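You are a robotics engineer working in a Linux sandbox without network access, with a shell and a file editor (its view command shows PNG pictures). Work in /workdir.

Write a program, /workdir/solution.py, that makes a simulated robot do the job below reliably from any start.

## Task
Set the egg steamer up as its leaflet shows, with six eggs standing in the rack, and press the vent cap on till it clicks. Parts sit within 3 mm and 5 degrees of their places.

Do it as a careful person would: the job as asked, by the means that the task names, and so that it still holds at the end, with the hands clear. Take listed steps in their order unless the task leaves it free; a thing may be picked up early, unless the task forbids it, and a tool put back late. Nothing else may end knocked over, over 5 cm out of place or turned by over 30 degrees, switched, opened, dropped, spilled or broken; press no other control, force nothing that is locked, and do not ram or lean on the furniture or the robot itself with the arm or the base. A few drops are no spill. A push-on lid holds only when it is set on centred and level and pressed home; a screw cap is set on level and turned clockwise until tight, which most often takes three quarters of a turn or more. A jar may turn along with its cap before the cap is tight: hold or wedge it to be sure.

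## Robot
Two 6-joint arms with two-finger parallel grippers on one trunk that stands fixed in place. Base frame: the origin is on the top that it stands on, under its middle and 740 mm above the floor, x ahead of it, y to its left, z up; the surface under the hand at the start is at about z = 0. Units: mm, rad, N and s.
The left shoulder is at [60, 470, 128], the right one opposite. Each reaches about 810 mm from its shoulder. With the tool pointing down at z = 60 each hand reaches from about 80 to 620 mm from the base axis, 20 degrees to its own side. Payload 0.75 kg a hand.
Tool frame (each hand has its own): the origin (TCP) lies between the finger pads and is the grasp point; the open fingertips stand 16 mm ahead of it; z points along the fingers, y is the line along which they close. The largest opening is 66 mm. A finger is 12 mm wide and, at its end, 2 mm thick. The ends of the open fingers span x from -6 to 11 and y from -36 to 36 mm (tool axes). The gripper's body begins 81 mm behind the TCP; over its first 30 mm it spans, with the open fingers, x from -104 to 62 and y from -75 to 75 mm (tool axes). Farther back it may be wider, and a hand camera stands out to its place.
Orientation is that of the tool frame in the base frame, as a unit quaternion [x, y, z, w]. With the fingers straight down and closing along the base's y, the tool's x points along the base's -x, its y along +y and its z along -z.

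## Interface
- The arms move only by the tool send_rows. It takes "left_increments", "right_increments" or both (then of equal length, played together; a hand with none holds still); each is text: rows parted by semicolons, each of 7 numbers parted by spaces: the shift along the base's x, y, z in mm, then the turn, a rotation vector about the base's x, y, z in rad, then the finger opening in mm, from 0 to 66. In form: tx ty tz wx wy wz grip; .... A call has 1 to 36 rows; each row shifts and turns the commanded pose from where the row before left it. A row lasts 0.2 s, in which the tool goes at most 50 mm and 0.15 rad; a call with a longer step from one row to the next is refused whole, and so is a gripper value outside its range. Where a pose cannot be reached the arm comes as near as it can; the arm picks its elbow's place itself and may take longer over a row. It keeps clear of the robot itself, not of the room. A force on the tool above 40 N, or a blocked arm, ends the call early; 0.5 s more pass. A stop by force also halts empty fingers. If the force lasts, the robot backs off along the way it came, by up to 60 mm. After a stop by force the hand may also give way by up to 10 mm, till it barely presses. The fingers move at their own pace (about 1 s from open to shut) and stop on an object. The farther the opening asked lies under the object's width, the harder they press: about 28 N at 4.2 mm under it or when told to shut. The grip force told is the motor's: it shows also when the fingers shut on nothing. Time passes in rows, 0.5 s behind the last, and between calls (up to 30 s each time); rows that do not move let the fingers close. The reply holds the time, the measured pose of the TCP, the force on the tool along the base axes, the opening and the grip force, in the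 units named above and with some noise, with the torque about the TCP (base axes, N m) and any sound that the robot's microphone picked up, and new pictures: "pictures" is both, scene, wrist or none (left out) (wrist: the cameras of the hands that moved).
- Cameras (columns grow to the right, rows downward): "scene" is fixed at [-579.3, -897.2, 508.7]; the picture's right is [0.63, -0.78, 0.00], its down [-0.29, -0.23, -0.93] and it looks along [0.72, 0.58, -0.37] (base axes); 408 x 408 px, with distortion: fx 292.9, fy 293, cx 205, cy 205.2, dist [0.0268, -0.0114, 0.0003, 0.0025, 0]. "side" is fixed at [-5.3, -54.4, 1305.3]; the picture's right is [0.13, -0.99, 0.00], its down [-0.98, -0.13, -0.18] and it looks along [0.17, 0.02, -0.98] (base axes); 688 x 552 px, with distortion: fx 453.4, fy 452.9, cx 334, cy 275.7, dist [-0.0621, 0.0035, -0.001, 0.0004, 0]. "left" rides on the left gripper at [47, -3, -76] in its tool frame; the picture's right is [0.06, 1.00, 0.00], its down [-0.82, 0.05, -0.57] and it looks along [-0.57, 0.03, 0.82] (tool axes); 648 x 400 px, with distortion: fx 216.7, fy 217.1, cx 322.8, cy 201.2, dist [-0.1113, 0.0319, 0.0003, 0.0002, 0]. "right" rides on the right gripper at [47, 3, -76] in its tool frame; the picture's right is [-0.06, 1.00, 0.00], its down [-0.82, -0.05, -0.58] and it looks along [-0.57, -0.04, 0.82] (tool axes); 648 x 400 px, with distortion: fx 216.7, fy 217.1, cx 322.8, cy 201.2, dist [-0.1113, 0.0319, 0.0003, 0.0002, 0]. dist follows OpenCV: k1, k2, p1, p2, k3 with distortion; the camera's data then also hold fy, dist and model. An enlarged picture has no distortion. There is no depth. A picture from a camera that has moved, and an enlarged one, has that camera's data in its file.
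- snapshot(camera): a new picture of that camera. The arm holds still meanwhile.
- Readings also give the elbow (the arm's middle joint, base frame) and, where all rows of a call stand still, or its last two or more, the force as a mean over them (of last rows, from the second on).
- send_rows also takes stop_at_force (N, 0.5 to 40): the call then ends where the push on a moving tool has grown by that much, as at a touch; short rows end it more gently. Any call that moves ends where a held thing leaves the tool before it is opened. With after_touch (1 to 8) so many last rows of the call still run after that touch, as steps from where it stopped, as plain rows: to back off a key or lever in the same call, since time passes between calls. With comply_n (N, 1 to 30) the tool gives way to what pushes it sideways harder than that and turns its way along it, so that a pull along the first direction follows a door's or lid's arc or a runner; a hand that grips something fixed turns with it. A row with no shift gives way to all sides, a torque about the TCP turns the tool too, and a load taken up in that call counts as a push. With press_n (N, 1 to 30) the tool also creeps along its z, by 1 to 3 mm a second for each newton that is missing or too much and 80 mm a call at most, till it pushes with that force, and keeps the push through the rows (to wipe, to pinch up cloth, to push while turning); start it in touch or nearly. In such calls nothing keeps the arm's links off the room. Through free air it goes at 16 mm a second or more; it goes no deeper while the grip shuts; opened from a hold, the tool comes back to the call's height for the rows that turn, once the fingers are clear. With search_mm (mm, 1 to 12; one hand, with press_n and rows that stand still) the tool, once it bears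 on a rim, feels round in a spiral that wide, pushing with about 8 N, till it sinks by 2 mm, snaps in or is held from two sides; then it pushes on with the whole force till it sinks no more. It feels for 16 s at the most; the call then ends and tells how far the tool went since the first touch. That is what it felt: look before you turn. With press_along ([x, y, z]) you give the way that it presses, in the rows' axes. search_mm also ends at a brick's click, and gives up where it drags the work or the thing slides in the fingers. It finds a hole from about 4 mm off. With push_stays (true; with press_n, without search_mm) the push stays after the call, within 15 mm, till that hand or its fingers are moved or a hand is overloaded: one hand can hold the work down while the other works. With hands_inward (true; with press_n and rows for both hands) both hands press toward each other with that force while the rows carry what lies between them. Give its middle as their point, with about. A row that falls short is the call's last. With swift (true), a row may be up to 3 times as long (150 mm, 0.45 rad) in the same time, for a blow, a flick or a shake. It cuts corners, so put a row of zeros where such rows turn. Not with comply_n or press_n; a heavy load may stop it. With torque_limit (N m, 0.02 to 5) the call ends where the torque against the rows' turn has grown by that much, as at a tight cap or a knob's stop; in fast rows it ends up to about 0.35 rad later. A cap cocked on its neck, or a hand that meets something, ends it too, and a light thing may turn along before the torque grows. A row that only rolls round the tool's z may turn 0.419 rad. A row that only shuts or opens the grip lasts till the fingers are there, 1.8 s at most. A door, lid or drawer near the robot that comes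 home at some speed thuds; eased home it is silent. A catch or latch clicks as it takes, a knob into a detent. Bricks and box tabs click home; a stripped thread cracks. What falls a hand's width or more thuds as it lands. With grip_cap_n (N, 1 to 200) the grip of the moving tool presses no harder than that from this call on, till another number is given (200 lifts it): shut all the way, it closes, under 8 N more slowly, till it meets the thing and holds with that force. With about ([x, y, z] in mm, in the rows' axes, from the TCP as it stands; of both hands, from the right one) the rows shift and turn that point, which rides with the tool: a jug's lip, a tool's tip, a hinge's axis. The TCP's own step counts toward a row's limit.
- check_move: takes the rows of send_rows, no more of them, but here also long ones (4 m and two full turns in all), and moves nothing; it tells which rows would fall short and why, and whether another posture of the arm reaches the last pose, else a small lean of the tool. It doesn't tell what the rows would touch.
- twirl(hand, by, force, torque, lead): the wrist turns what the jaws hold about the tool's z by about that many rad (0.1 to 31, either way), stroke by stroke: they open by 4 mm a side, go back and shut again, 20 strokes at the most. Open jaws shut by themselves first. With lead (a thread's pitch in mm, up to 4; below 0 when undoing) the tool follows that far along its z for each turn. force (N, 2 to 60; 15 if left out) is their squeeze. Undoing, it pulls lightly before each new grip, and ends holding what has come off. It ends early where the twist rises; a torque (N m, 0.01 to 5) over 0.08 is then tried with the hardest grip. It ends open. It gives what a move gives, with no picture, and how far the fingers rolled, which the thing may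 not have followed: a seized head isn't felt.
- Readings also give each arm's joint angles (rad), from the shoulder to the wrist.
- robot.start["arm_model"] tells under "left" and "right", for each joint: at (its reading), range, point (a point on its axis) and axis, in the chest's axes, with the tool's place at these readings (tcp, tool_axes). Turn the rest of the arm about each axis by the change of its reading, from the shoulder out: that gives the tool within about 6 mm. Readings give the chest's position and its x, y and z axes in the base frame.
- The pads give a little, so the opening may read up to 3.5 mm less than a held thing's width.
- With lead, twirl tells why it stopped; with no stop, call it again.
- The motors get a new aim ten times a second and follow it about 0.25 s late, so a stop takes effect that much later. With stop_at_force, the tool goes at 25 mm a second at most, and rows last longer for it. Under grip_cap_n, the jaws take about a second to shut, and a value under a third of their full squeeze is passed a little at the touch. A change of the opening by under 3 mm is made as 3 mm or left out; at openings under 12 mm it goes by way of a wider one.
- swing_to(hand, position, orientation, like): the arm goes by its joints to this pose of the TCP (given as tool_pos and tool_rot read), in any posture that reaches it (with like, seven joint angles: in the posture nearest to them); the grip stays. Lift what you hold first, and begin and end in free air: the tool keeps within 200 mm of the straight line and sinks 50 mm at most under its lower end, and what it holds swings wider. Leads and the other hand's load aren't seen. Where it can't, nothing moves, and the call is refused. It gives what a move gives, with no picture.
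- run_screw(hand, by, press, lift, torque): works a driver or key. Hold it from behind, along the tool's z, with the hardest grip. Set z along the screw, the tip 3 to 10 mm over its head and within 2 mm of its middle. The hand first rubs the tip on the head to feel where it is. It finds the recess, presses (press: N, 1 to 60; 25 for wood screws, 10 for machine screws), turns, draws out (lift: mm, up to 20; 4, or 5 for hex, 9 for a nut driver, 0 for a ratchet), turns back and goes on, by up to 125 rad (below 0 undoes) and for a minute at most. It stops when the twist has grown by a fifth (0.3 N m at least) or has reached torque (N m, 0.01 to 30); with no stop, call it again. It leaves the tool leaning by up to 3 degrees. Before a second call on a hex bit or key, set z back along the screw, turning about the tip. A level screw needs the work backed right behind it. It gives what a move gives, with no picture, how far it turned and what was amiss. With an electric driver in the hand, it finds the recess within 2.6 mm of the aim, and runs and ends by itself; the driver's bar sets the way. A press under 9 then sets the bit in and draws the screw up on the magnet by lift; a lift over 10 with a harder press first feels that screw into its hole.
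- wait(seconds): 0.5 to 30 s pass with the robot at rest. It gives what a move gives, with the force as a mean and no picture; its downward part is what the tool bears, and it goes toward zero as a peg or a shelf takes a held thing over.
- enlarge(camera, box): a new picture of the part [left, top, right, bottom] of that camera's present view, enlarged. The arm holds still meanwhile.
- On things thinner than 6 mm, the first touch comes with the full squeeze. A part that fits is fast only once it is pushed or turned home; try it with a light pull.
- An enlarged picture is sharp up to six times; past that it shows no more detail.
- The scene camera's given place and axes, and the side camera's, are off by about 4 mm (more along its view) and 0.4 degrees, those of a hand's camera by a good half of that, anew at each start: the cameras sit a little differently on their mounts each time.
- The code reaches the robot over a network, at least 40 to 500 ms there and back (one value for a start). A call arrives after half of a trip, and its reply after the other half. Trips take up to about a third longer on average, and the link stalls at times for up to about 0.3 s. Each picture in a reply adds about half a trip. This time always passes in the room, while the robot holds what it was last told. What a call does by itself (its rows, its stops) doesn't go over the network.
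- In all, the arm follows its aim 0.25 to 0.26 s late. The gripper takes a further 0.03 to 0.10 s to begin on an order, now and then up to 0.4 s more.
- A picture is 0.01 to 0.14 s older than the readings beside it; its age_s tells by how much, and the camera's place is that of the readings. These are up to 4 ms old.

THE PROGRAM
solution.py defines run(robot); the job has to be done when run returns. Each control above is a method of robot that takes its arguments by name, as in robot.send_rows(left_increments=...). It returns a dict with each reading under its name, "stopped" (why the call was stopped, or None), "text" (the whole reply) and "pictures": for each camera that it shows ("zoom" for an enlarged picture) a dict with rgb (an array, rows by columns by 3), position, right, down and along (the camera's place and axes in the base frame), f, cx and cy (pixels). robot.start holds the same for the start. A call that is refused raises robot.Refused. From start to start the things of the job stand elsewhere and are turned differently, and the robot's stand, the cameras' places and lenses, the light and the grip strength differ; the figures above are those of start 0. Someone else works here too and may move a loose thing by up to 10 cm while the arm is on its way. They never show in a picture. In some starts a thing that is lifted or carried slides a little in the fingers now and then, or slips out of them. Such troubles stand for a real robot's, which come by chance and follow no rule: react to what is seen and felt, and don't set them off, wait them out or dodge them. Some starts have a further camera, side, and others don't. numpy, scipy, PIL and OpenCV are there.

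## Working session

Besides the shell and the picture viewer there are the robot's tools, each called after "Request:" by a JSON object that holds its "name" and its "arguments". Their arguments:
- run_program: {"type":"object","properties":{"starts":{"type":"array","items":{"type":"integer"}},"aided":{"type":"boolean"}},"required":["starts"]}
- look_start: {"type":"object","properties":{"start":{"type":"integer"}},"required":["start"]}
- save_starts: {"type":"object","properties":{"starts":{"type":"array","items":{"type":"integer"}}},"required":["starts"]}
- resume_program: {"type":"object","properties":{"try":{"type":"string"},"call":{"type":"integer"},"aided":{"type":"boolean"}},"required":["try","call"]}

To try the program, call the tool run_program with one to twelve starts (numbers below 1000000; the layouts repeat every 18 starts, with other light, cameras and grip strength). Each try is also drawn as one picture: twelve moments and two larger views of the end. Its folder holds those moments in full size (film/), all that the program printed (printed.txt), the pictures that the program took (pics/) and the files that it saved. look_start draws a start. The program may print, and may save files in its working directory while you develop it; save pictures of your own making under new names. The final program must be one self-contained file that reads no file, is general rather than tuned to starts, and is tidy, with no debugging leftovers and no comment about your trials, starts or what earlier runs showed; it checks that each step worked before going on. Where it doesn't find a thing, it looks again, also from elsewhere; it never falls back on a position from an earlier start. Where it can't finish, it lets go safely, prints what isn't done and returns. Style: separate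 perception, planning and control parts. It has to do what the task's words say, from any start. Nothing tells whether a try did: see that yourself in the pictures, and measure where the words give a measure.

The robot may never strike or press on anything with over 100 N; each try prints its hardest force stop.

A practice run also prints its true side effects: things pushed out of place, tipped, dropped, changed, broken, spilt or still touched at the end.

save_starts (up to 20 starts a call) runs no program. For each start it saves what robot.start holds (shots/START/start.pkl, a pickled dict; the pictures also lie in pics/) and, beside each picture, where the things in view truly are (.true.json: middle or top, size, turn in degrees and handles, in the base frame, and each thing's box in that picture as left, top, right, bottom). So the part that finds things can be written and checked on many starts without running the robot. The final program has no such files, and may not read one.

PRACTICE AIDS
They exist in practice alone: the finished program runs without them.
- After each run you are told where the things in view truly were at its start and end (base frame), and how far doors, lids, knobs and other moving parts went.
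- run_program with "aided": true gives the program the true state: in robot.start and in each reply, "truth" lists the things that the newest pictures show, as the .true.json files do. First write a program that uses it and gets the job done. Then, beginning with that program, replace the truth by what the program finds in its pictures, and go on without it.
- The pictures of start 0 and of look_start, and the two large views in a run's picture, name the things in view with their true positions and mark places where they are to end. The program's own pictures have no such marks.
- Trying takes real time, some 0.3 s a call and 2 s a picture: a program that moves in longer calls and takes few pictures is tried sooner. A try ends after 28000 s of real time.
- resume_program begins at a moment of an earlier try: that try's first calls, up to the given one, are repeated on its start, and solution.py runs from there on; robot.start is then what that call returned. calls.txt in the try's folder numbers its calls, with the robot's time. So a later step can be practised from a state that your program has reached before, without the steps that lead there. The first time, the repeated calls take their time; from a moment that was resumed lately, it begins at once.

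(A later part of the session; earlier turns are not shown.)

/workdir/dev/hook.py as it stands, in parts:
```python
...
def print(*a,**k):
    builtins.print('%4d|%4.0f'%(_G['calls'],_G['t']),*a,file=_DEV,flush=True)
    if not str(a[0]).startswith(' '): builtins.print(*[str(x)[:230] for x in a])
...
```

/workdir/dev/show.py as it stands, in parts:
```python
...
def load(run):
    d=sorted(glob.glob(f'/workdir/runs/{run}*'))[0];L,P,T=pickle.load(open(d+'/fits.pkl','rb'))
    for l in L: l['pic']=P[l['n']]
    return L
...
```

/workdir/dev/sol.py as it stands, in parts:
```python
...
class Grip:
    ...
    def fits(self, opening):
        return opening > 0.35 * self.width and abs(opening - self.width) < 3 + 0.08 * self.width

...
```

Request:
{"name": "run_program", "arguments": {"starts": [250009,250010,360007,360025,360043,360006,360009,360008,360004,360017,360012,360014], "aided": true}}

```text
start 250009: the program ran to its end; ended at 1060 s after 457 calls; force stops 0; side effects: none; picture: runs/043_start250009/film.png
truly, at the start (base frame, mm): steamer base middle [173.0, -60.0, 26.0], turned -104.0 degrees; water dish middle [268.0, 175.0, 10.0], turned -89.0 degrees; egg rack middle [425.0, 185.0, 17.0], turned -92.0 degrees; clear collar middle [166.0, -309.0, 30.0], turned 161.0 degrees; upper tier middle [404.0, -302.0, 18.0], turned -87.0 degrees; omelette cup middle [204.0, -486.0, 13.0], turned 121.0 degrees; omelette cup middle [430.0, -504.0, 13.0], turned 48.0 degrees; steamer lid middle [409.0, -59.0, 32.0], turned 106.0 degrees; white egg middle [131.0, 341.0, 28.0], turned 69.0 degrees; white egg middle [569.0, 316.0, 28.0], turned 87.0 degrees; white egg middle [399.0, 404.0, 36.0], turned 0.0 degrees; white egg middle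 [117.0, 181.0, 28.0], turned -17.0 degrees; white egg middle [340.0, 346.0, 36.0], turned 0.0 degrees; white egg middle [600.0, 228.0, 28.0], turned -117.0 degrees; vent cap middle [641.0, -415.0, 8.0], turned -108.0 degrees; wooden egg stand middle [340.0, 375.0, 11.0], turned 0.0 degrees
truly, at the end (base frame, mm): steamer base middle [173.0, -60.0, 26.0], turned -104.0 degrees; water dish middle [175.0, -61.0, 31.0], turned -105.0 degrees; egg rack middle [176.0, -60.0, 60.0], turned -104.0 degrees; clear collar middle [176.0, -61.0, 73.0], turned 76.0 degrees; upper tier middle [176.0, -61.0, 114.0], turned -104.0 degrees; omelette cup middle [189.0, -13.0, 113.0], turned -136.0 degrees; omelette cup middle [163.0, -109.0, 113.0], turned 139.0 degrees; steamer lid middle [176.0, -60.0, 139.0], turned 76.0 degrees; white egg middle [189.0, -125.0, 62.0], turned -78.0 degrees; white egg middle [204.0, -68.0, 63.0], turned 61.0 degrees; white egg middle [147.0, -53.0, 63.0], turned 121.0 degrees; white egg middle [133.0, -110.0, 63.0], turned -92.0 degrees; white egg middle [218.0, -10.0, 62.0], turned 75.0 degrees; white egg middle [162.0, 4.0, 62.0], turned -43.0 degrees; vent cap middle [176.0, -60.0, 169.0], turned -90.0 degrees; whipper bowl middle [280.0, 645.0, 38.0], turned -90.0 degrees
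Trying again, as the left hand was stopped in row 5 (left hand): the held thing left the tool.
Trying again, as the egg was not plainly standing where it was seen.
The steamer is set up and its vent cap has clicked.
cpu 240 t 1060 calls 457

start 250010: the program ran to its end; ended at 1349 s after 588 calls; force stops 0; side effects: none; picture: runs/043_start250010/film.png
truly, at the start (base frame, mm): steamer base middle [258.0, -31.0, 26.0], turned -4.0 degrees; water dish middle [209.0, 147.0, 10.0], turned -2.0 degrees; egg rack middle [414.0, 197.0, 17.0], turned -94.0 degrees; clear collar middle [165.0, -245.0, 30.0], turned 12.0 degrees; upper tier middle [421.0, -351.0, 18.0], turned -88.0 degrees; omelette cup middle [259.0, -405.0, 13.0], turned -102.0 degrees; omelette cup middle [358.0, -537.0, 13.0], turned -66.0 degrees; steamer lid middle [455.0, -50.0, 32.0], turned -90.0 degrees; white egg middle [94.0, 338.0, 28.0], turned -43.0 degrees; white egg middle [350.0, 425.0, 36.0], turned -2.0 degrees; white egg middle [409.0, 423.0, 36.0], turned -2.0 degrees; white egg middle [199.0, 299.0, 28.0], turned -55.0 degrees; white egg middle [522.0, 340.0, 28.0], turned -112.0 degrees; white egg middle [407.0, 365.0, 36.0], turned -2.0 degrees; vent cap middle [581.0, -481.0, 8.0], turned -31.0 degrees; wooden egg stand middle [349.0, 396.0, 11.0], turned -2.0 degrees
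truly, at the end (base frame, mm): steamer base middle [257.0, -39.0, 26.0], turned -7.0 degrees; water dish middle [258.0, -36.0, 31.0], turned -8.0 degrees; egg rack middle [257.0, -37.0, 60.0], turned -8.0 degrees; clear collar middle [257.0, -37.0, 73.0], turned -8.0 degrees; upper tier middle [256.0, -38.0, 114.0], turned -8.0 degrees; omelette cup middle [207.0, -31.0, 113.0], turned -94.0 degrees; omelette cup middle [306.0, -45.0, 113.0], turned 75.0 degrees; steamer lid middle [256.0, -37.0, 139.0], turned 172.0 degrees; white egg middle [312.0, -73.0, 61.0], turned 172.0 degrees; white egg middle [261.0, -8.0, 62.0], turned 120.0 degrees; white egg middle [319.0, -16.0, 61.0], turned -68.0 degrees; white egg middle [195.0, -58.0, 62.0], turned -11.0 degrees; white egg middle [253.0, -66.0, 62.0], turned -37.0 degrees; white egg middle [202.0, 0.0, 61.0], turned -8.0 degrees; vent cap middle [256.0, -37.0, 169.0], turned 7.0 degrees; whipper base middle [298.0, 850.0, 72.0], turned -90.0 degrees
Trying again, as the water dish is not where it was seen.
Trying again, as the egg rack is not in its place.
Trying again, as the clear collar has shifted too far in the fingers.
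Trying again, as the clear collar has shifted too far in the fingers.
Trying again, as the clear collar is not in its place.
Trying again, as the egg rack is not in its place.
Trying again, as the egg rack is not in its place.
Trying again, as the egg rack is not in its place.
The steamer is set up and its vent cap has clicked.
cpu 269 t 1349 calls 588

start 360007: the program ran to its end; ended at 918 s after 295 calls; force stops 0; side effects: none; picture: runs/043_start360007/film.png
truly, at the start (base frame, mm): steamer base middle [173.0, -60.0, 26.0], turned -104.0 degrees; water dish middle [268.0, 175.0, 10.0], turned -89.0 degrees; egg rack middle [425.0, 185.0, 17.0], turned -92.0 degrees; clear collar middle [166.0, -309.0, 30.0], turned 161.0 degrees; upper tier middle [404.0, -302.0, 18.0], turned -87.0 degrees; omelette cup middle [204.0, -486.0, 13.0], turned 121.0 degrees; omelette cup middle [430.0, -504.0, 13.0], turned 48.0 degrees; steamer lid middle [409.0, -59.0, 32.0], turned 106.0 degrees; white egg middle [131.0, 341.0, 28.0], turned 69.0 degrees; white egg middle [569.0, 316.0, 28.0], turned 87.0 degrees; white egg middle [399.0, 404.0, 36.0], turned 0.0 degrees; white egg middle [117.0, 181.0, 28.0], turned -17.0 degrees; white egg middle [340.0, 346.0, 36.0], turned 0.0 degrees; white egg middle [600.0, 228.0, 28.0], turned -117.0 degrees; vent cap middle [641.0, -415.0, 8.0], turned -108.0 degrees; steamer leaflet middle [639.0, -50.0, 133.0], turned -90.0 degrees
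truly, at the end (base frame, mm): steamer base middle [173.0, -60.0, 26.0], turned -104.0 degrees; water dish middle [175.0, -60.0, 31.0], turned -105.0 degrees; egg rack middle [175.0, -61.0, 60.0], turned -104.0 degrees; clear collar middle [166.0, -309.0, 30.0], turned 161.0 degrees; upper tier middle [404.0, -302.0, 18.0], turned -87.0 degrees; omelette cup middle [204.0, -486.0, 13.0], turned 121.0 degrees; omelette cup middle [430.0, -504.0, 13.0], turned 48.0 degrees; steamer lid middle [409.0, -59.0, 32.0], turned 106.0 degrees; white egg middle [189.0, -125.0, 62.0], turned -67.0 degrees; white egg middle [569.0, 316.0, 28.0], turned 87.0 degrees; white egg middle [149.0, -51.0, 63.0], turned 128.0 degrees; white egg middle [133.0, -111.0, 63.0], turned -93.0 degrees; white egg middle [338.0, 346.0, 36.0], turned 1.0 degrees; white egg middle [600.0, 228.0, 28.0], turned -117.0 degrees; vent cap middle [641.0, -415.0, 8.0], turned -108.0 degrees; whipper base middle [299.0, 850.0, 72.0], turned -90.0 degrees
Trying again, as the egg is not in its place.
Trying again, as no way was found to take the egg.
Trying again, as no way was found to take the egg.
Trying again, as no way was found to take the egg.
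Trying again, as no way was found to take the egg.
Trying again, as no way was found to take the egg.
Trying again, as no way was found to take the egg.
Trying again, as no way was found to take the egg.
Trying again, as no way was found to take the egg.
Trying again, as no way was found to take the egg.
Trying again, as no way was found to take the egg.
Trying again, as no way was found to take the egg.
Trying again, as no way was found to take the egg.
Trying again, as no way was found to take the egg.
Trying again, as no way was found to take the egg.
Trying again, as no way was found to take the egg.
Stopped, as the egg could not be set in its place. Not done: egg, egg, egg, egg, clear collar, upper tier, omelette cup, omelette cup, lid, vent cap.
cpu 333 t 918 calls 295

start 360025: the program ran to its end; ended at 1258 s after 501 calls; force stops 0; side effects: none; picture: runs/043_start360025/film.png
truly, at the start (base frame, mm): steamer base middle [173.0, -60.0, 26.0], turned -104.0 degrees; water dish middle [268.0, 175.0, 10.0], turned -89.0 degrees; egg rack middle [425.0, 185.0, 17.0], turned -92.0 degrees; clear collar middle [166.0, -309.0, 30.0], turned 161.0 degrees; upper tier middle [404.0, -302.0, 18.0], turned -87.0 degrees; omelette cup middle [204.0, -486.0, 13.0], turned 121.0 degrees; omelette cup middle [430.0, -504.0, 13.0], turned 48.0 degrees; steamer lid middle [409.0, -59.0, 32.0], turned 106.0 degrees; white egg middle [131.0, 341.0, 28.0], turned 69.0 degrees; white egg middle [569.0, 316.0, 28.0], turned 87.0 degrees; white egg middle [399.0, 404.0, 36.0], turned 0.0 degrees; white egg middle [117.0, 181.0, 28.0], turned -17.0 degrees; white egg middle [340.0, 346.0, 36.0], turned 0.0 degrees; white egg middle [600.0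, 228.0, 28.0], turned -117.0 degrees; vent cap middle [641.0, -415.0, 8.0], turned -108.0 degrees; steamer leaflet middle [639.0, -50.0, 133.0], turned -90.0 degrees
truly, at the end (base frame, mm): steamer base middle [173.0, -60.0, 26.0], turned -104.0 degrees; water dish middle [176.0, -59.0, 31.0], turned -104.0 degrees; egg rack middle [175.0, -60.0, 60.0], turned -104.0 degrees; clear collar middle [175.0, -60.0, 73.0], turned -105.0 degrees; upper tier middle [174.0, -60.0, 114.0], turned -104.0 degrees; omelette cup middle [187.0, -12.0, 113.0], turned -138.0 degrees; omelette cup middle [162.0, -109.0, 113.0], turned 154.0 degrees; steamer lid middle [174.0, -60.0, 139.0], turned 76.0 degrees; white egg middle [189.0, -124.0, 62.0], turned -105.0 degrees; white egg middle [218.0, -10.0, 62.0], turned 16.0 degrees; white egg middle [147.0, -53.0, 63.0], turned 122.0 degrees; white egg middle [133.0, -110.0, 61.0], turned -44.0 degrees; white egg middle [204.0, -67.0, 63.0], turned 31.0 degrees; white egg middle [162.0, 4.0, 61.0], turned -44.0 degrees; vent cap middle [174.0, -60.0, 169.0], turned -135.0 degrees; whipper base middle [299.0, 850.0, 72.0], turned -90.0 degrees
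Trying again, as the egg was not plainly standing where it was seen.
Trying again, as the egg was not plainly standing where it was seen.
Trying again, as the egg was not plainly standing where it was seen.
Trying again, as the egg is not in its place.
Trying again, as the egg is not in its place.
The steamer is set up and its vent cap has clicked.
cpu 299 t 1258 calls 501

start 360043: the program ran to its end; ended at 1259 s after 567 calls; force stops 0; side effects: none; picture: runs/043_start360043/film.png
truly, at the start (base frame, mm): steamer base middle [173.0, -60.0, 26.0], turned -104.0 degrees; water dish middle [268.0, 175.0, 10.0], turned -89.0 degrees; egg rack middle [425.0, 185.0, 17.0], turned -92.0 degrees; clear collar middle [166.0, -309.0, 30.0], turned 161.0 degrees; upper tier middle [404.0, -302.0, 18.0], turned -87.0 degrees; omelette cup middle [204.0, -486.0, 13.0], turned 121.0 degrees; omelette cup middle [430.0, -504.0, 13.0], turned 48.0 degrees; steamer lid middle [409.0, -59.0, 32.0], turned 106.0 degrees; white egg middle [131.0, 341.0, 28.0], turned 69.0 degrees; white egg middle [569.0, 316.0, 28.0], turned 87.0 degrees; white egg middle [399.0, 404.0, 36.0], turned 0.0 degrees; white egg middle [117.0, 181.0, 28.0], turned -17.0 degrees; white egg middle [340.0, 346.0, 36.0], turned 0.0 degrees; white egg middle [600.0, 228.0, 28.0], turned -117.0 degrees; vent cap middle [641.0, -415.0, 8.0], turned -108.0 degrees; wooden egg stand middle [340.0, 375.0, 11.0], turned 0.0 degrees
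truly, at the end (base frame, mm): steamer base middle [173.0, -60.0, 26.0], turned -104.0 degrees; water dish middle [174.0, -60.0, 31.0], turned 76.0 degrees; egg rack middle [175.0, -61.0, 60.0], turned -104.0 degrees; clear collar middle [175.0, -61.0, 73.0], turned 76.0 degrees; upper tier middle [175.0, -61.0, 114.0], turned -104.0 degrees; omelette cup middle [188.0, -12.0, 113.0], turned -135.0 degrees; omelette cup middle [163.0, -109.0, 113.0], turned 139.0 degrees; steamer lid middle [176.0, -61.0, 139.0], turned 76.0 degrees; white egg middle [189.0, -125.0, 62.0], turned -67.0 degrees; white egg middle [161.0, 4.0, 61.0], turned 166.0 degrees; white egg middle [203.0, -67.0, 63.0], turned 0.0 degrees; white egg middle [132.0, -111.0, 63.0], turned -92.0 degrees; white egg middle [147.0, -54.0, 61.0], turned 136.0 degrees; white egg middle [217.0, -10.0, 63.0], turned -85.0 degrees; vent cap middle [176.0, -61.0, 169.0], turned -135.0 degrees; whipper bowl middle [280.0, 645.0, 38.0], turned -90.0 degrees
Trying again, as the water dish cannot be set down as it is held.
Trying again, as the water dish is not where it was seen.
Trying again, as the water dish cannot be set down as it is held.
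Trying again, as the water dish cannot be set down as it is held.
Trying again, as the water dish cannot be set down as it is held.
Trying again, as the water dish cannot be set down as it is held.
Trying again, as the water dish cannot be set down as it is held.
The steamer is set up and its vent cap has clicked.
cpu 247 t 1259 calls 567

start 360006: the program ran to its end; ended at 974 s after 419 calls; force stops 0; side effects: none; picture: runs/043_start360006/film.png
truly, at the start (base frame, mm): steamer base middle [235.0, 15.0, 26.0], turned -98.0 degrees; water dish middle [211.0, 248.0, 10.0], turned -91.0 degrees; egg rack middle [457.0, 241.0, 17.0], turned -93.0 degrees; clear collar middle [148.0, -236.0, 30.0], turned -12.0 degrees; upper tier middle [417.0, -233.0, 18.0], turned 84.0 degrees; omelette cup middle [504.0, -480.0, 13.0], turned 101.0 degrees; omelette cup middle [211.0, -384.0, 13.0], turned -158.0 degrees; steamer lid middle [435.0, 13.0, 32.0], turned -101.0 degrees; white egg middle [287.0, 456.0, 36.0], turned 3.0 degrees; white egg middle [197.0, 398.0, 28.0], turned -38.0 degrees; white egg middle [405.0, 462.0, 36.0], turned 3.0 degrees; white egg middle [290.0, 398.0, 36.0], turned 3.0 degrees; white egg middle [349.0, 401.0, 36.0], turned 3.0 degrees; white egg middle [589.0, 345.0, 28.0], turned 69.0 degrees; vent cap middle [220.0, -504.0, 8.0], turned 177.0 degrees; steamer leaflet middle [639.0, 0.0, 133.0], turned -90.0 degrees
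truly, at the end (base frame, mm): steamer base middle [235.0, 15.0, 26.0], turned -98.0 degrees; water dish middle [238.0, 15.0, 31.0], turned -98.0 degrees; egg rack middle [237.0, 15.0, 60.0], turned -97.0 degrees; clear collar middle [237.0, 14.0, 73.0], turned 83.0 degrees; upper tier middle [237.0, 14.0, 114.0], turned -97.0 degrees; omelette cup middle [230.0, -36.0, 113.0], turned -176.0 degrees; omelette cup middle [243.0, 62.0, 113.0], turned 28.0 degrees; steamer lid middle [237.0, 14.0, 139.0], turned -97.0 degrees; white egg middle [266.0, 11.0, 61.0], turned -7.0 degrees; white egg middle [201.0, -40.0, 62.0], turned -73.0 degrees; white egg middle [216.0, 77.0, 61.0], turned 143.0 degrees; white egg middle [259.0, -47.0, 61.0], turned -7.0 degrees; white egg middle [208.0, 18.0, 61.0], turned 83.0 degrees; white egg middle [273.0, 70.0, 62.0], turned 170.0 degrees; vent cap middle [237.0, 14.0, 169.0], turned -25.0 degrees; whipper bowl middle [280.0, 695.0, 38.0], turned -90.0 degrees
Trying again, as the egg rack is not in its place.
The steamer is set up and its vent cap has clicked.
cpu 188 t 974 calls 419

start 360009: the program ran to its end; ended at 904 s after 434 calls; force stops 0; side effects: none; picture: runs/043_start360009/film.png
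truly, at the start (base frame, mm): steamer base middle [193.0, 57.0, 26.0], turned 176.0 degrees; water dish middle [228.0, 263.0, 10.0], turned -93.0 degrees; egg rack middle [384.0, 267.0, 17.0], turned -91.0 degrees; clear collar middle [128.0, -211.0, 30.0], turned 16.0 degrees; upper tier middle [385.0, -211.0, 18.0], turned -92.0 degrees; omelette cup middle [187.0, -373.0, 13.0], turned 17.0 degrees; omelette cup middle [255.0, -486.0, 13.0], turned -93.0 degrees; steamer lid middle [410.0, 27.0, 32.0], turned -91.0 degrees; white egg middle [14.0, 330.0, 28.0], turned -162.0 degrees; white egg middle [255.0, 518.0, 36.0], turned 7.0 degrees; white egg middle [313.0, 526.0, 36.0], turned 7.0 degrees; white egg middle [16.0, 180.0, 28.0], turned -110.0 degrees; white egg middle [573.0, 422.0, 28.0], turned 42.0 degrees; white egg middle [94.0, 281.0, 28.0], turned 92.0 degrees; vent cap middle [354.0, -414.0, 8.0], turned 31.0 degrees; steamer leaflet middle [589.0, 50.0, 133.0], turned -90.0 degrees
truly, at the end (base frame, mm): steamer base middle [193.0, 57.0, 26.0], turned 176.0 degrees; water dish middle [191.0, 55.0, 31.0], turned -4.0 degrees; egg rack middle [192.0, 55.0, 60.0], turned -4.0 degrees; clear collar middle [192.0, 54.0, 73.0], turned -4.0 degrees; upper tier middle [192.0, 54.0, 114.0], turned -4.0 degrees; omelette cup middle [142.0, 57.0, 113.0], turned 148.0 degrees; omelette cup middle [242.0, 50.0, 113.0], turned 58.0 degrees; steamer lid middle [191.0, 54.0, 139.0], turned 176.0 degrees; white egg middle [135.0, 88.0, 63.0], turned -136.0 degrees; white egg middle [249.0, 22.0, 62.0], turned -11.0 degrees; white egg middle [194.0, 84.0, 62.0], turned -177.0 degrees; white egg middle [131.0, 30.0, 62.0], turned -95.0 degrees; white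 egg middle [253.0, 80.0, 62.0], turned 146.0 degrees; white egg middle [190.0, 26.0, 63.0], turned 43.0 degrees; vent cap middle [191.0, 54.0, 169.0], turned -123.0 degrees; whipper bowl middle [230.0, 745.0, 38.0], turned -90.0 degrees
The steamer is set up and its vent cap has clicked.
cpu 202 t 904 calls 434

start 360008: the program ran to its end; ended at 1024 s after 417 calls; force stops 0; side effects: none; picture: runs/043_start360008/film.png
truly, at the start (base frame, mm): steamer base middle [258.0, -31.0, 26.0], turned -4.0 degrees; water dish middle [209.0, 147.0, 10.0], turned -2.0 degrees; egg rack middle [414.0, 197.0, 17.0], turned -94.0 degrees; clear collar middle [165.0, -245.0, 30.0], turned 12.0 degrees; upper tier middle [421.0, -351.0, 18.0], turned -88.0 degrees; omelette cup middle [259.0, -405.0, 13.0], turned -102.0 degrees; omelette cup middle [358.0, -537.0, 13.0], turned -66.0 degrees; steamer lid middle [455.0, -50.0, 32.0], turned -90.0 degrees; white egg middle [94.0, 338.0, 28.0], turned -43.0 degrees; white egg middle [351.0, 425.0, 36.0], turned -2.0 degrees; white egg middle [410.0, 423.0, 36.0], turned -2.0 degrees; white egg middle [200.0, 299.0, 28.0], turned -56.0 degrees; white egg middle [522.0, 340.0, 28.0], turned -112.0 degrees; white egg middle [408.0, 365.0, 36.0], turned -2.0 degrees; vent cap middle [581.0, -481.0, 8.0], turned -31.0 degrees; wooden egg stand middle [350.0, 396.0, 11.0], turned -2.0 degrees
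truly, at the end (base frame, mm): steamer base middle [258.0, -31.0, 26.0], turned -4.0 degrees; water dish middle [258.0, -29.0, 31.0], turned -4.0 degrees; egg rack middle [258.0, -29.0, 60.0], turned -4.0 degrees; clear collar middle [258.0, -29.0, 73.0], turned -4.0 degrees; upper tier middle [258.0, -30.0, 114.0], turned -4.0 degrees; omelette cup middle [207.0, -26.0, 113.0], turned -76.0 degrees; omelette cup middle [308.0, -34.0, 113.0], turned 77.0 degrees; steamer lid middle [258.0, -30.0, 139.0], turned 176.0 degrees; white egg middle [315.0, -62.0, 62.0], turned 176.0 degrees; white egg middle [260.0, 0.0, 61.0], turned -64.0 degrees; white egg middle [319.0, -5.0, 61.0], turned -64.0 degrees; white egg middle [197.0, -54.0, 62.0], turned -43.0 degrees; white egg middle [256.0, -58.0, 62.0], turned -38.0 degrees; white egg middle [201.0, 4.0, 61.0], turned -34.0 degrees; vent cap middle [258.0, -30.0, 169.0], turned -4.0 degrees; whipper base middle [299.0, 850.0, 72.0], turned -90.0 degrees
Trying again, as the egg rack is not where it was seen.
Trying again, as the egg rack is not in its place.
The steamer is set up and its vent cap has clicked.
cpu 209 t 1024 calls 417

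start 360004: the program ran to its end; ended at 943 s after 427 calls; force stops 0; side effects: none; picture: runs/043_start360004/film.png
truly, at the start (base frame, mm): steamer base middle [243.0, 3.0, 26.0], turned -163.0 degrees; water dish middle [85.0, 216.0, 10.0], turned 172.0 degrees; egg rack middle [427.0, 234.0, 17.0], turned -98.0 degrees; clear collar middle [197.0, -274.0, 30.0], turned -137.0 degrees; upper tier middle [443.0, -261.0, 18.0], turned -89.0 degrees; omelette cup middle [281.0, -518.0, 13.0], turned -56.0 degrees; omelette cup middle [572.0, -479.0, 13.0], turned 95.0 degrees; steamer lid middle [455.0, 0.0, 32.0], turned -90.0 degrees; white egg middle [290.0, 285.0, 28.0], turned -38.0 degrees; white egg middle [332.0, 443.0, 36.0], turned -1.0 degrees; white egg middle [493.0, 402.0, 28.0], turned -167.0 degrees; white egg middle [273.0, 386.0, 36.0], turned -1.0 degrees; white egg middle [82.0, 345.0, 28.0], turned -14.0 degrees; white egg middle [391.0, 385.0, 36.0], turned -1.0 degrees; vent cap middle [407.0, -423.0, 8.0], turned -126.0 degrees; steamer leaflet middle [640.0, 15.0, 133.0], turned -89.0 degrees
truly, at the end (base frame, mm): steamer base middle [243.0, 3.0, 26.0], turned -163.0 degrees; water dish middle [242.0, 1.0, 31.0], turned -163.0 degrees; egg rack middle [243.0, 1.0, 60.0], turned 17.0 degrees; clear collar middle [243.0, 0.0, 73.0], turned -163.0 degrees; upper tier middle [243.0, -1.0, 114.0], turned 17.0 degrees; omelette cup middle [195.0, -15.0, 113.0], turned 51.0 degrees; omelette cup middle [291.0, 14.0, 113.0], turned 161.0 degrees; steamer lid middle [243.0, -1.0, 139.0], turned 17.0 degrees; white egg middle [195.0, -44.0, 62.0], turned -49.0 degrees; white egg middle [308.0, -10.0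, 63.0], turned 119.0 degrees; white egg middle [178.0, 11.0, 61.0], turned -43.0 degrees; white egg middle [291.0, 45.0, 62.0], turned 17.0 degrees; white egg middle [251.0, -27.0, 63.0], turned -119.0 degrees; vent cap middle [243.0, -1.0, 169.0], turned -92.0 degrees; whipper bowl middle [280.0, 695.0, 38.0], turned -90.0 degrees; whipper base middle [299.0, 900.0, 72.0], turned -90.0 degrees
The steamer is set up and its vent cap has clicked.
cpu 202 t 943 calls 427

start 360017: the program ran to its end; ended at 930 s after 403 calls; force stops 0; side effects: none; picture: runs/043_start360017/film.png
truly, at the start (base frame, mm): steamer base middle [207.0, -49.0, 26.0], turned 23.0 degrees; water dish middle [261.0, 211.0, 10.0], turned -93.0 degrees; egg rack middle [437.0, 234.0, 17.0], turned -76.0 degrees; clear collar middle [126.0, -285.0, 30.0], turned -179.0 degrees; upper tier middle [440.0, -260.0, 18.0], turned -82.0 degrees; omelette cup middle [345.0, -502.0, 13.0], turned 63.0 degrees; omelette cup middle [258.0, -426.0, 13.0], turned -84.0 degrees; steamer lid middle [440.0, -9.0, 32.0], turned -94.0 degrees; white egg middle [81.0, 264.0, 28.0], turned 80.0 degrees; white egg middle [336.0, 472.0, 36.0], turned -3.0 degrees; white egg middle [73.0, 140.0, 28.0], turned 78.0 degrees; white egg middle [586.0, 384.0, 28.0], turned -144.0 degrees; white egg middle [333.0, 414.0, 36.0], turned -3.0 degrees; white egg middle [392.0, 411.0, 36.0], turned -3.0 degrees; vent cap middle [362.0, -413.0, 8.0], turned 105.0 degrees; steamer leaflet middle [639.0, -35.0, 133.0], turned -91.0 degrees
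truly, at the end (base frame, mm): steamer base middle [207.0, -49.0, 26.0], turned 23.0 degrees; water dish middle [205.0, -48.0, 31.0], turned 23.0 degrees; egg rack middle [206.0, -47.0, 60.0], turned -157.0 degrees; clear collar middle [205.0, -47.0, 73.0], turned -157.0 degrees; upper tier middle [205.0, -47.0, 114.0], turned 23.0 degrees; omelette cup middle [160.0, -67.0, 113.0], turned 131.0 degrees; omelette cup middle [251.0, -27.0, 113.0], turned -33.0 degrees; steamer lid middle [205.0, -48.0, 139.0], turned -157.0 degrees; white egg middle [140.0, -44.0, 63.0], turned 104.0 degrees; white egg middle [217.0, -74.0, 63.0], turned -25.0 degrees; white egg middle [163.0, -97.0, 61.0], turned 23.0 degrees; white egg middle [248.0, 3.0, 62.0], turned -61.0 degrees; white egg middle [194.0, -21.0, 61.0], turned -37.0 degrees; white egg middle [271.0, -51.0, 63.0], turned -116.0 degrees; vent cap middle [205.0, -48.0, 169.0], turned 128.0 degrees; whipper bowl middle [280.0, 695.0, 38.0], turned -90.0 degrees
The steamer is set up and its vent cap has clicked.
cpu 198 t 930 calls 403

start 360012: the program ran to its end; ended at 807 s after 373 calls; force stops 0; side effects: none; picture: runs/043_start360012/film.png
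truly, at the start (base frame, mm): steamer base middle [210.0, -5.0, 26.0], turned 155.0 degrees; water dish middle [276.0, 223.0, 10.0], turned -90.0 degrees; egg rack middle [413.0, 249.0, 17.0], turned -89.0 degrees; clear collar middle [275.0, -240.0, 30.0], turned -92.0 degrees; upper tier middle [444.0, -230.0, 18.0], turned -89.0 degrees; omelette cup middle [149.0, -327.0, 13.0], turned 157.0 degrees; omelette cup middle [430.0, -399.0, 13.0], turned 74.0 degrees; steamer lid middle [440.0, -1.0, 32.0], turned -85.0 degrees; white egg middle [93.0, 275.0, 28.0], turned -83.0 degrees; white egg middle [535.0, 404.0, 28.0], turned -177.0 degrees; white egg middle [574.0, 297.0, 28.0], turned 159.0 degrees; white egg middle [281.0, 396.0, 36.0], turned 0.0 degrees; white egg middle [106.0, 155.0, 28.0], turned 19.0 degrees; white egg middle [399.0, 524.0, 28.0], turned 8.0 degrees; vent cap middle [221.0, -427.0, 8.0], turned -41.0 degrees; steamer leaflet middle [640.0, -29.0, 133.0], turned -89.0 degrees
truly, at the end (base frame, mm): steamer base middle [210.0, -5.0, 26.0], turned 155.0 degrees; water dish middle [209.0, -7.0, 31.0], turned -25.0 degrees; egg rack middle [209.0, -7.0, 60.0], turned -25.0 degrees; clear collar middle [209.0, -7.0, 73.0], turned -25.0 degrees; upper tier middle [209.0, -8.0, 114.0], turned -25.0 degrees; omelette cup middle [163.0, 14.0, 113.0], turned -123.0 degrees; omelette cup middle [254.0, -29.0, 113.0], turned -161.0 degrees; steamer lid middle [209.0, -7.0, 139.0], turned -25.0 degrees; white egg middle [197.0, -33.0, 62.0], turned -122.0 degrees; white egg middle [221.0, 19.0, 63.0], turned 23.0 degrees; white egg middle [275.0, -6.0, 62.0], turned -107.0 degrees; white egg middle [143.0, -9.0, 61.0], turned -25.0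 degrees; white egg middle [250.0, -58.0, 62.0], turned 8.0 degrees; white egg middle [168.0, 44.0, 62.0], turned -139.0 degrees; vent cap middle [209.0, -7.0, 169.0], turned 51.0 degrees; whipper bowl middle [280.0, 695.0, 38.0], turned -90.0 degrees
The steamer is set up and its vent cap has clicked.
cpu 201 t 807 calls 373

start 360014: the program ran to its end; ended at 1031 s after 481 calls; force stops 0; side effects: none; picture: runs/043_start360014/film.png
truly, at the start (base frame, mm): steamer base middle [245.0, 20.0, 26.0], turned -102.0 degrees; water dish middle [181.0, 285.0, 10.0], turned 28.0 degrees; egg rack middle [423.0, 292.0, 17.0], turned -91.0 degrees; clear collar middle [100.0, -262.0, 30.0], turned -4.0 degrees; upper tier middle [439.0, -193.0, 18.0], turned -91.0 degrees; omelette cup middle [288.0, -445.0, 13.0], turned 166.0 degrees; omelette cup middle [412.0, -446.0, 13.0], turned 5.0 degrees; steamer lid middle [437.0, 66.0, 32.0], turned -87.0 degrees; white egg middle [281.0, 504.0, 36.0], turned 0.0 degrees; white egg middle [193.0, 444.0, 28.0], turned 25.0 degrees; white egg middle [572.0, 429.0, 28.0], turned -22.0 degrees; white egg middle [281.0, 446.0, 36.0], turned 0.0 degrees; white egg middle [340.0, 446.0, 36.0], turned 0.0 degrees; white egg middle [399.0, 446.0, 36.0], turned 0.0 degrees; vent cap middle [360.0, -380.0, 8.0], turned 101.0 degrees; wooden egg stand middle [340.0, 475.0, 11.0], turned 0.0 degrees
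truly, at the end (base frame, mm): steamer base middle [245.0, 20.0, 26.0], turned -102.0 degrees; water dish middle [248.0, 19.0, 31.0], turned -102.0 degrees; egg rack middle [247.0, 19.0, 60.0], turned -102.0 degrees; clear collar middle [247.0, 19.0, 73.0], turned -103.0 degrees; upper tier middle [246.0, 18.0, 114.0], turned -103.0 degrees; omelette cup middle [235.0, -30.0, 113.0], turned -84.0 degrees; omelette cup middle [257.0, 67.0, 113.0], turned -24.0 degrees; steamer lid middle [247.0, 19.0, 139.0], turned -102.0 degrees; white egg middle [275.0, 13.0, 61.0], turned 168.0 degrees; white egg middle [288.0, 71.0, 62.0], turned -33.0 degrees; white egg middle [231.0, 83.0, 62.0], turned 54.0 degrees; white egg middle [206.0, -32.0, 61.0], turned -42.0 degrees; white egg middle [263.0, -44.0, 63.0], turned -88.0 degrees; white egg middle [218.0, 26.0, 61.0], turned 78.0 degrees; vent cap middle [247.0, 19.0, 169.0], turned 73.0 degrees; whipper bowl middle [280.0, 745.0, 38.0], turned -90.0 degrees
The steamer is set up and its vent cap has clicked.
cpu 201 t 1031 calls 481
```

```bash
cd /workdir; grep -n -E "PLAN|Trying|OFF|STANCE|ADJUST|REPLY|SEATED" runs/043_start360007/dev.txt | cut -c1-190 | head -48; echo; grep -n -E "PLAN|Trying|OFF|ADJUST|REPLY" runs/043_start360043/dev.txt | cut -c1-190 | head -22; echo;  grep -n -E "PLAN|Trying|OFF|STANCE" runs/043_start360025/dev.txt | cut -c1-170 | head -36
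```

```text
60:  19|  13  PLAN water dish [263. 174.   0.] left cost 16.1 tilt 0.28 
148:  51| 154  SEATED water dish [-0.1  0.7 -0.1] [0.8 0.4] lean 0.3 yaw -0.1
149:  51| 154  PLAN egg rack [421. 185.   0.] left cost 2.0 tilt 0.00 
198:  71| 198  SEATED egg rack [-0.1 -0.5  0.2] [0.5 0.5] lean 0.2 yaw -0.0
202:  77| 198  PLAN egg [113. 179.  27.] left cost 7.7 tilt 0.20 
274: 104| 273  STANCE seated [ 129. -111.   60.]  | err [-3.9 -0.7 -0. ] lean 1 true tilt 0 yawerr 0.0
285: 106| 278  SEATED egg [ 0.4 -0.   1.3] [0.4 1.6] lean 0.8 yaw 0.0
288: 110| 278  PLAN egg [128. 339.  27.] left cost 13.8 tilt 0.40 
384: 143| 370  STANCE seated [ 184. -124.   60.]  | err [-4.6 -1.   0.4] lean 2 true tilt 1 yawerr 0.0
396: 145| 376  SEATED egg [0.6 0.1 1.1] [0.6 1.4] lean 0.9 yaw 0.0
397: 145| 376  ADJUST egg rack [ 1.1  0.9 43.3]
420: 160| 410  SEATED egg rack [ 0.5 -0.2  0.2] [0.9 0.5] lean 0.2 yaw 0.4
421: 160| 410  PLAN egg [396. 403.  30.] left cost 6.3 tilt 0.00 
492: 186| 484  STANCE seated [144. -55.  61.]  | err [-3.2 -0.2  0.6] lean 33 true tilt 32 yawerr 0.0
505: 188| 489  OFF egg [ 2.5 -0.4  2.6] [ 2.5 14.6] lean 32.6 yaw 0.0
506: 188| 489 Trying again, as the egg is not in its place.
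507: 189| 493  ADJUST egg rack [-3.1 -0.7 43.3]
530: 202| 521  SEATED egg rack [-0.1 -0.3  0.2] [0.3 0.8] lean 0.3 yaw -0.0
531: 204| 537 Trying again, as no way was found to take the egg.
575: 212| 575  STANCE loose [150. -51.  66.]  | err [1.3 1.2 4.7] lean 37 true tilt 32 yawerr 0.0
576: 212| 575 Trying again, as no way was found to take the egg.
577: 213| 580 Trying again, as no way was found to take the egg.
634: 233| 654  STANCE loose [151. -52.  64.]  | err [2.3 0.5 2.7] lean 34 true tilt 32 yawerr 0.0
635: 233| 654 Trying again, as no way was found to take the egg.
636: 234| 660 Trying again, as no way was found to take the egg.
680: 242| 697  STANCE loose [151. -51.  64.]  | err [2.5 0.8 2.7] lean 33 true tilt 32 yawerr 0.0
681: 242| 697 Trying again, as no way was found to take the egg.
682: 243| 703 Trying again, as no way was found to take the egg.
741: 265| 776  STANCE loose [151. -52.  64.]  | err [2.6 0.4 2.7] lean 34 true tilt 32 yawerr 0.0
742: 265| 776 Trying again, as no way was found to take the egg.
743: 266| 781 Trying again, as no way was found to take the egg.
787: 274| 816  STANCE loose [151. -51.  63.]  | err [2.5 1.1 2.3] lean 34 true tilt 32 yawerr 0.0
788: 274| 816 Trying again, as no way was found to take the egg.
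789: 275| 822 Trying again, as no way was found to take the egg.
833: 283| 859  STANCE loose [151. -52.  64.]  | err [2.9 0.6 3. ] lean 34 true tilt 32 yawerr 0.0
834: 283| 859 Trying again, as no way was found to take the egg.
835: 284| 864 Trying again, as no way was found to take the egg.
879: 292| 899  STANCE loose [151. -51.  63.]  | err [3.  0.8 2.2] lean 34 true tilt 32 yawerr 0.0
880: 292| 899 Trying again, as no way was found to take the egg.
881: 293| 904 Trying again, as no way was found to take the egg.

56:  17|  12  PLAN water dish [269. 176.   0.] left cost 15.7 tilt 0.24 
97:  33| 103 Trying again, as the water dish cannot be set down as it is held.
124:  51| 140  PLAN water dish [100. 700.   0.] left cost 19.3 tilt 0.24 
131:  56| 155 Trying again, as the water dish is not where it was seen.
135:  60| 163  PLAN water dish [ 58. 756.   0.] left cost 15.2 tilt 0.24 
146:  69| 180 Trying again, as the water dish cannot be set down as it is held.
173:  86| 212  PLAN water dish [100. 700.   0.] left cost 15.0 tilt 0.24 
186:  95| 233 Trying again, as the water dish cannot be set down as it is held.
213: 112| 263  PLAN water dish [100. 700.   0.] left cost 15.0 tilt 0.24 
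226: 121| 284 Trying again, as the water dish cannot be set down as it is held.
253: 138| 314  PLAN water dish [100. 700.   0.] left cost 16.1 tilt 0.24 
266: 147| 335 Trying again, as the water dish cannot be set down as it is held.
293: 164| 364  PLAN water dish [100. 700.   0.] left cost 16.1 tilt 0.24 
306: 173| 385 Trying again, as the water dish cannot be set down as it is held.
333: 190| 414  PLAN water dish [100. 700.   0.] left cost 16.3 tilt 0.38 
392: 218| 478  PLAN egg rack [424. 186.  -0.] left cost 2.0 tilt 0.00 
442: 238| 516  PLAN egg [115. 182.  28.] left cost 7.6 tilt 0.20 
526: 270| 583  PLAN egg [128. 341.  28.] left cost 13.7 tilt 0.40 
613: 296| 650  PLAN egg [339. 346.  31.] left cost 6.0 tilt 0.00 
703: 320| 708  PLAN egg [398. 404.  31.] left cost 6.2 tilt 0.00 
801: 350| 785  PLAN egg [566. 317.  26.] left cost 6.2 tilt 0.00 
895: 375| 845  PLAN egg [597. 229.  25.] left cost 12.3 tilt 0.20 

70:  21|  80  PLAN water dish [265. 172.   0.] left cost 19.1 tilt 0.38 
143:  46| 134  PLAN egg rack [423. 185.   0.] left cost 2.3 tilt 0.00 
195:  78| 183  PLAN egg [113. 179.  27.] left cost 9.4 tilt 0.20 
272:  99| 243  STANCE seated [ 130. -111.   59.]  | err [-1.6 -1.4 -0.4] lean 1 true tilt 1 yawerr 0.0
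289: 111| 247  PLAN egg [128. 339.  26.] left cost 16.1 tilt 0.40 
364: 135| 320  STANCE seated [ 186. -126.   60.]  | err [-2.7 -1.7  0. ] lean 1 true tilt 1 yawerr 0.0
378: 137| 326  PLAN egg [396. 403.  30.] left cost 8.1 tilt 0.00 
449: 163| 396  STANCE seated [146. -53.  60.]  | err [-2.3 -0.9 -0.6] lean 1 true tilt 1 yawerr 0.0
464: 165| 401  PLAN egg [565. 315.  25.] left cost 9.1 tilt 0.00 
508: 171| 427  STANCE loose None None
509: 171| 427 Trying again, as the egg was not plainly standing where it was seen.
516: 178| 441  PLAN egg [337. 345.  31.] left cost 9.2 tilt 0.00 
586: 200| 512  STANCE seated [202. -67.  59.]  | err [-2.1 -0.2 -1. ] lean 1 true tilt 0 yawerr 0.0
602: 202| 517  PLAN egg [596. 228.  25.] left cost 14.0 tilt 0.20 
677: 225| 581  STANCE seated [160.   5.  59.]  | err [-1.9 -0.1 -0.7] lean 2 true tilt 2 yawerr 0.0
695: 227| 586  PLAN egg [620. 319.  21.] left cost 49.8 tilt 0.17 RELAY [350.   75.   21.5]
729: 233| 613  STANCE loose [620. 319.  20.]  | err [-2.4  0.2 -1.9] lean 80 true tilt 81 yawerr 0.0
730: 233| 613 Trying again, as the egg was not plainly standing where it was seen.
731: 234| 617  PLAN egg [620. 319.  20.] left cost 50.2 tilt 0.20 RELAY [350.   75.   21.5]
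754: 254| 666  PLAN egg [350.  75.  22.] left cost 37.3 tilt 0.68 
788: 260| 688  STANCE loose [352.  72.  22.]  | err [-1.3 -0.   0.1] lean 99 true tilt 98 yawerr 0.0
789: 260| 688 Trying again, as the egg was not plainly standing where it was seen.
790: 261| 693  PLAN egg [352.  72.  22.] left cost 41.2 tilt 0.13 
854: 282| 748  STANCE seated [216. -11.  61.]  | err [-1.3 -0.4 -0.9] lean 73 true tilt 71 yawerr 0.0
871: 284| 752  OFF egg [-0.8  0.9  2.6] [ 1.1 29.5] lean 72.8 yaw 0.0
872: 284| 752 Trying again, as the egg is not in its place.
873: 285| 756  PLAN egg [216. -11.  61.] left cost 43.7 tilt 0.06 
945: 307| 814  STANCE seated [215. -10.  60.]  | err [-1.7 -0.   0. ] lean 20 true tilt 20 yawerr 0.0
962: 309| 819  OFF egg [-0.3  1.9  1.1] [1.9 8.6] lean 20.0 yaw 0.0
963: 309| 819 Trying again, as the egg is not in its place.
964: 310| 823  PLAN egg [215. -10.  60.] left cost 16.6 tilt 0.16 
1032: 332| 879  STANCE seated [215.  -8.  59.]  | err [-2.1 -0.3 -0.4] lean 3 true tilt 3 yawerr 0.0
1073: 347| 911  PLAN clear collar [ 164. -309.    0.] right cost 6.0 tilt 0.00 
1141: 378| 988  PLAN upper tier [ 407. -301.    0.] right cost 2.0 tilt 0.00 
1185: 404|1036  PLAN omelette cup [ 209. -486.    0.] right cost 4.7 tilt 0.00 
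1231: 426|1084  PLAN omelette cup [ 435. -502.    0.] right cost 3.1 tilt 0.00 
```

```bash
cd /workdir; sed -n 421,506p runs/043_start360007/dev.txt | grep -E "settle|misfit|fingers|egg held|JOINT|egg rack sc|LOW|-> egg \|" | cut -c1-170; echo; sed -n 56,100p runs/043_start360043/dev.txt | grep -E "settle|misfit|fingers|held|guard" | cut -c1-170; sed -n 173,186p runs/043_start360043/dev.txt | cut -c1-170; grep -n -E "REPLY|Trying|STANCE loose|PLAN egg" runs/043_start250009/dev.txt | cut -c1-170|head -14; python - <<'E'
import sys;sys.path.insert(0,'/workdir/dev')
import pickle
L,P,T=pickle.load(open('/workdir/runs/043_start360007/fits.pkl','rb'))
print([n for n in P if 160<n<215])
E
```

```text
 163| 421       fingers (60,) 59.5 0.1
 166| 426       settle 1.2/1.5 calls 1 [-0.  -0.2 -0.8] [-0.  -0.1  0.1] F [1.6, -0.2, 4.7]
 167| 428       fingers (0, 12) 40.7 11.3
 169| 431       #169 left egg held sc 0.90 wk 0.79 seen 0.68 [-0.2  0.6  0.2] [0.  0.3 0. ]
 170| 431     LOW egg 0.2s len 556 stand 44 35 35 35 35 35 21 17 17 17 17 17 17 17 17 17 17 17 38 54 65 65 65 80 91 91 91 60
 173| 446       #173 left egg held sc 0.43 wk 0.35 seen 0.64 [-1.1  0.   1.1] [ 0.2  0.  -0. ]
 173| 446       #173 left egg held wide sc 0.81 wk 0.62 seen 0.66 [-0.9  0.6  2.6] [-2.8 -4.4 -0.2]
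 173| 446       #173 JOINT 5 sc 0.77 wk 0.70 [-0.3  0.1  0.2] [ 0. -0. -0.]
 173| 446       #173 left egg rack sc 0.75 wk 0.68 seen 0.35 [-0.2  0.1  0.2] [0.1 0.2 0. ]
 175| 450       #175 left egg held sc 0.76 wk 0.59 seen 0.66 [-0.   0.1 -0.1] [-0.3  0.4  0. ]
 175| 450       #175 left egg held wide sc 0.66 wk 0.47 seen 0.62 [-2.   0.6 -0.5] [1.  6.2 0.2]
 175| 450       #175 JOINT 5 sc 0.76 wk 0.70 [ 0.  -0.2 -0.1] [-0.1 -0.1 -0. ]
 175| 450       #175 left egg rack sc 0.73 wk 0.67 seen 0.33 [ 0.  -0.1  0. ] [-0.  0.  0.]
 179| 463       settle 0.5/1.3 calls 4 [ 0.1 -0.3  0.6] [ 0.1 -0.1  0. ] F [0.3, -2.7, 6.9]
 180| 463       #180 left egg held sc 0.77 wk 0.63 seen 0.49 [ 0.2 -0.1  0.1] [-0.3  0.1  0. ]
 180| 463       #180 left egg held wide sc 0.75 wk 0.61 seen 0.47 [ 0.3 -0.1  0.1] [-0.8 -0.6 -0. ]
 180| 463       #180 JOINT 5 sc 0.77 wk 0.72 [ 0.1 -0.4 -0.1] [ 0.1 -0.   0. ]
 180| 463       #180 left egg rack sc 0.75 wk 0.71 seen 0.28 [ 0.1 -0.4  0. ] [0. 0. 0.]
 180| 463       misfit egg [0.2 0.8] [-0.  -0.2  3.2]
 181| 467       fingers (49,) 48.6 0.1
 188| 489       #188 JOINT 5 sc 0.72 wk 0.64 [-0.9 -3.5 -0. ] [-0.4  0.1 -0.1]
 188| 489       #188 left egg rack sc 0.39 wk 0.14 seen 0.58 [ 0.4 -0.3 -0. ] [-0.  -0.1 -0. ]

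  26|  92       fingers (14,) 14.4 0.1
  30|  99       settle 1.2/1.5 calls 2 [-0.2 -0.2  0.2] [-0.1  0.   0. ] F [1.5, -0.9, 4.5]
  31| 100       fingers (0, 200) 1.6 26.0
  33| 103       #33 left water dish held sc 0.90 wk 0.72 seen 0.35 [ 0.3 -0.1 -0.5] [-0.1 -0.6  0.2]
  33| 103 Trying again, as the water dish cannot be set down as it is held.
  35| 113       #35 left water dish held sc 0.71 wk 0.63 seen 0.35 [ 0.1 -0.1 -0.1] [-0.   0.2 -0.1]
  35| 113       #35 left water dish held wide sc 0.71 wk 0.63 seen 0.35 [ 0.3 -0.1 -0.1] [-0.1  0.3 -0.1]
  86| 212  PLAN water dish [100. 700.   0.] left cost 15.0 tilt 0.24 
  88| 223       #88 left water dish sc 0.60 wk 0.51 seen 0.75 [-2.6 -0.8  0.6] [-0.1 -1.9 -0.1]
  88| 223       #88 left water dish wide sc 0.69 wk 0.63 seen 0.75 [-3.6 -1.  -0.2] [ 0.2  0.2 -0. ]
  88| 223          -> water dish  | err [-6.1 -1.  -0.7] lean 0 true tilt 0 yawerr -0.0
  89| 225       fingers (14,) 13.8 0.1
  91| 228       #91 left water dish sc 0.62 wk 0.55 seen 0.53 [ 2.5 -0.8  0.3] [-0.1 -0.   0. ]
  91| 228       #91 left water dish wide sc 0.56 wk 0.38 seen 0.52 [-0.8 -4.   3.2] [-0.2  0.4 -0.1]
  91| 228          -> water dish  | err [-3.9 -1.4 -0.4] lean 0 true tilt 0 yawerr -0.0
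  92| 230       settle 1.2/1.5 calls 1 [ 1.1 -0.4 -0.4] [-0.1 -0.  -0.1] F [0.3, 1.0, 5.0]
  93| 231       fingers (0, 200) 1.6 25.9
  95| 233       #95 left water dish held sc 0.67 wk 0.59 seen 0.35 [ 0.5 -0.3 -1.4] [ 0.   1.4 -0.1]
  95| 233       #95 left water dish held wide sc 0.67 wk 0.57 seen 0.35 [ 0.6 -0.3 -1.6] [ 0.   1.3 -0.1]
  95| 233          -> water dish  | err [-4.4 -2.2 -0.1] lean 1 true tilt 1 yawerr 0.2
  95| 233 Trying again, as the water dish cannot be set down as it is held.
159:  57| 147  PLAN egg rack [424. 185.   0.] left cost 2.0 tilt 0.00 
204:  82| 195  PLAN egg [114. 180.  27.] left cost 7.7 tilt 0.20 
344: 133| 308  PLAN egg [128. 340.  26.] left cost 12.9 tilt 0.20 
433: 157| 371  PLAN egg [339. 346.  30.] left cost 7.5 tilt 0.00 
445: 167| 391    REPLY stopped in row 5 (left hand): the held thing left the tool; the commanded pose is now the measured one {'stopped in row 5 (left hand)': 'the held t
446: 167| 391 Trying again, as the left hand was stopped in row 5 (left hand): the held thing left the tool.
471: 184| 416  PLAN egg [398. 404.  30.] left cost 6.1 tilt 0.00 
579: 223| 523  PLAN egg [565. 315.  26.] left cost 7.3 tilt 0.00 
670: 250| 596  PLAN egg [597. 227.  26.] left cost 12.5 tilt 0.20 
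763: 274| 659  PLAN egg [340. 351.  24.] left cost 47.6 tilt 0.45 
797: 280| 687  STANCE loose [333. 349.  35.]  | err [-3.2 -0.7 -0.8] lean 34 true tilt 34 yawerr 0.0
798: 280| 687 Trying again, as the egg was not plainly standing where it was seen.
799: 281| 691  PLAN egg [333. 349.  35.] left cost 14.8 tilt 0.20 
1164: 451|1040    REPLY None {'heard': 'snap'} [0.0, 0.1, 0.6] [-0.4, 1.3, 11.9]
[162, 165, 169, 173, 175, 180, 184, 186, 188, 192, 202, 207, 208, 210, 212]
```

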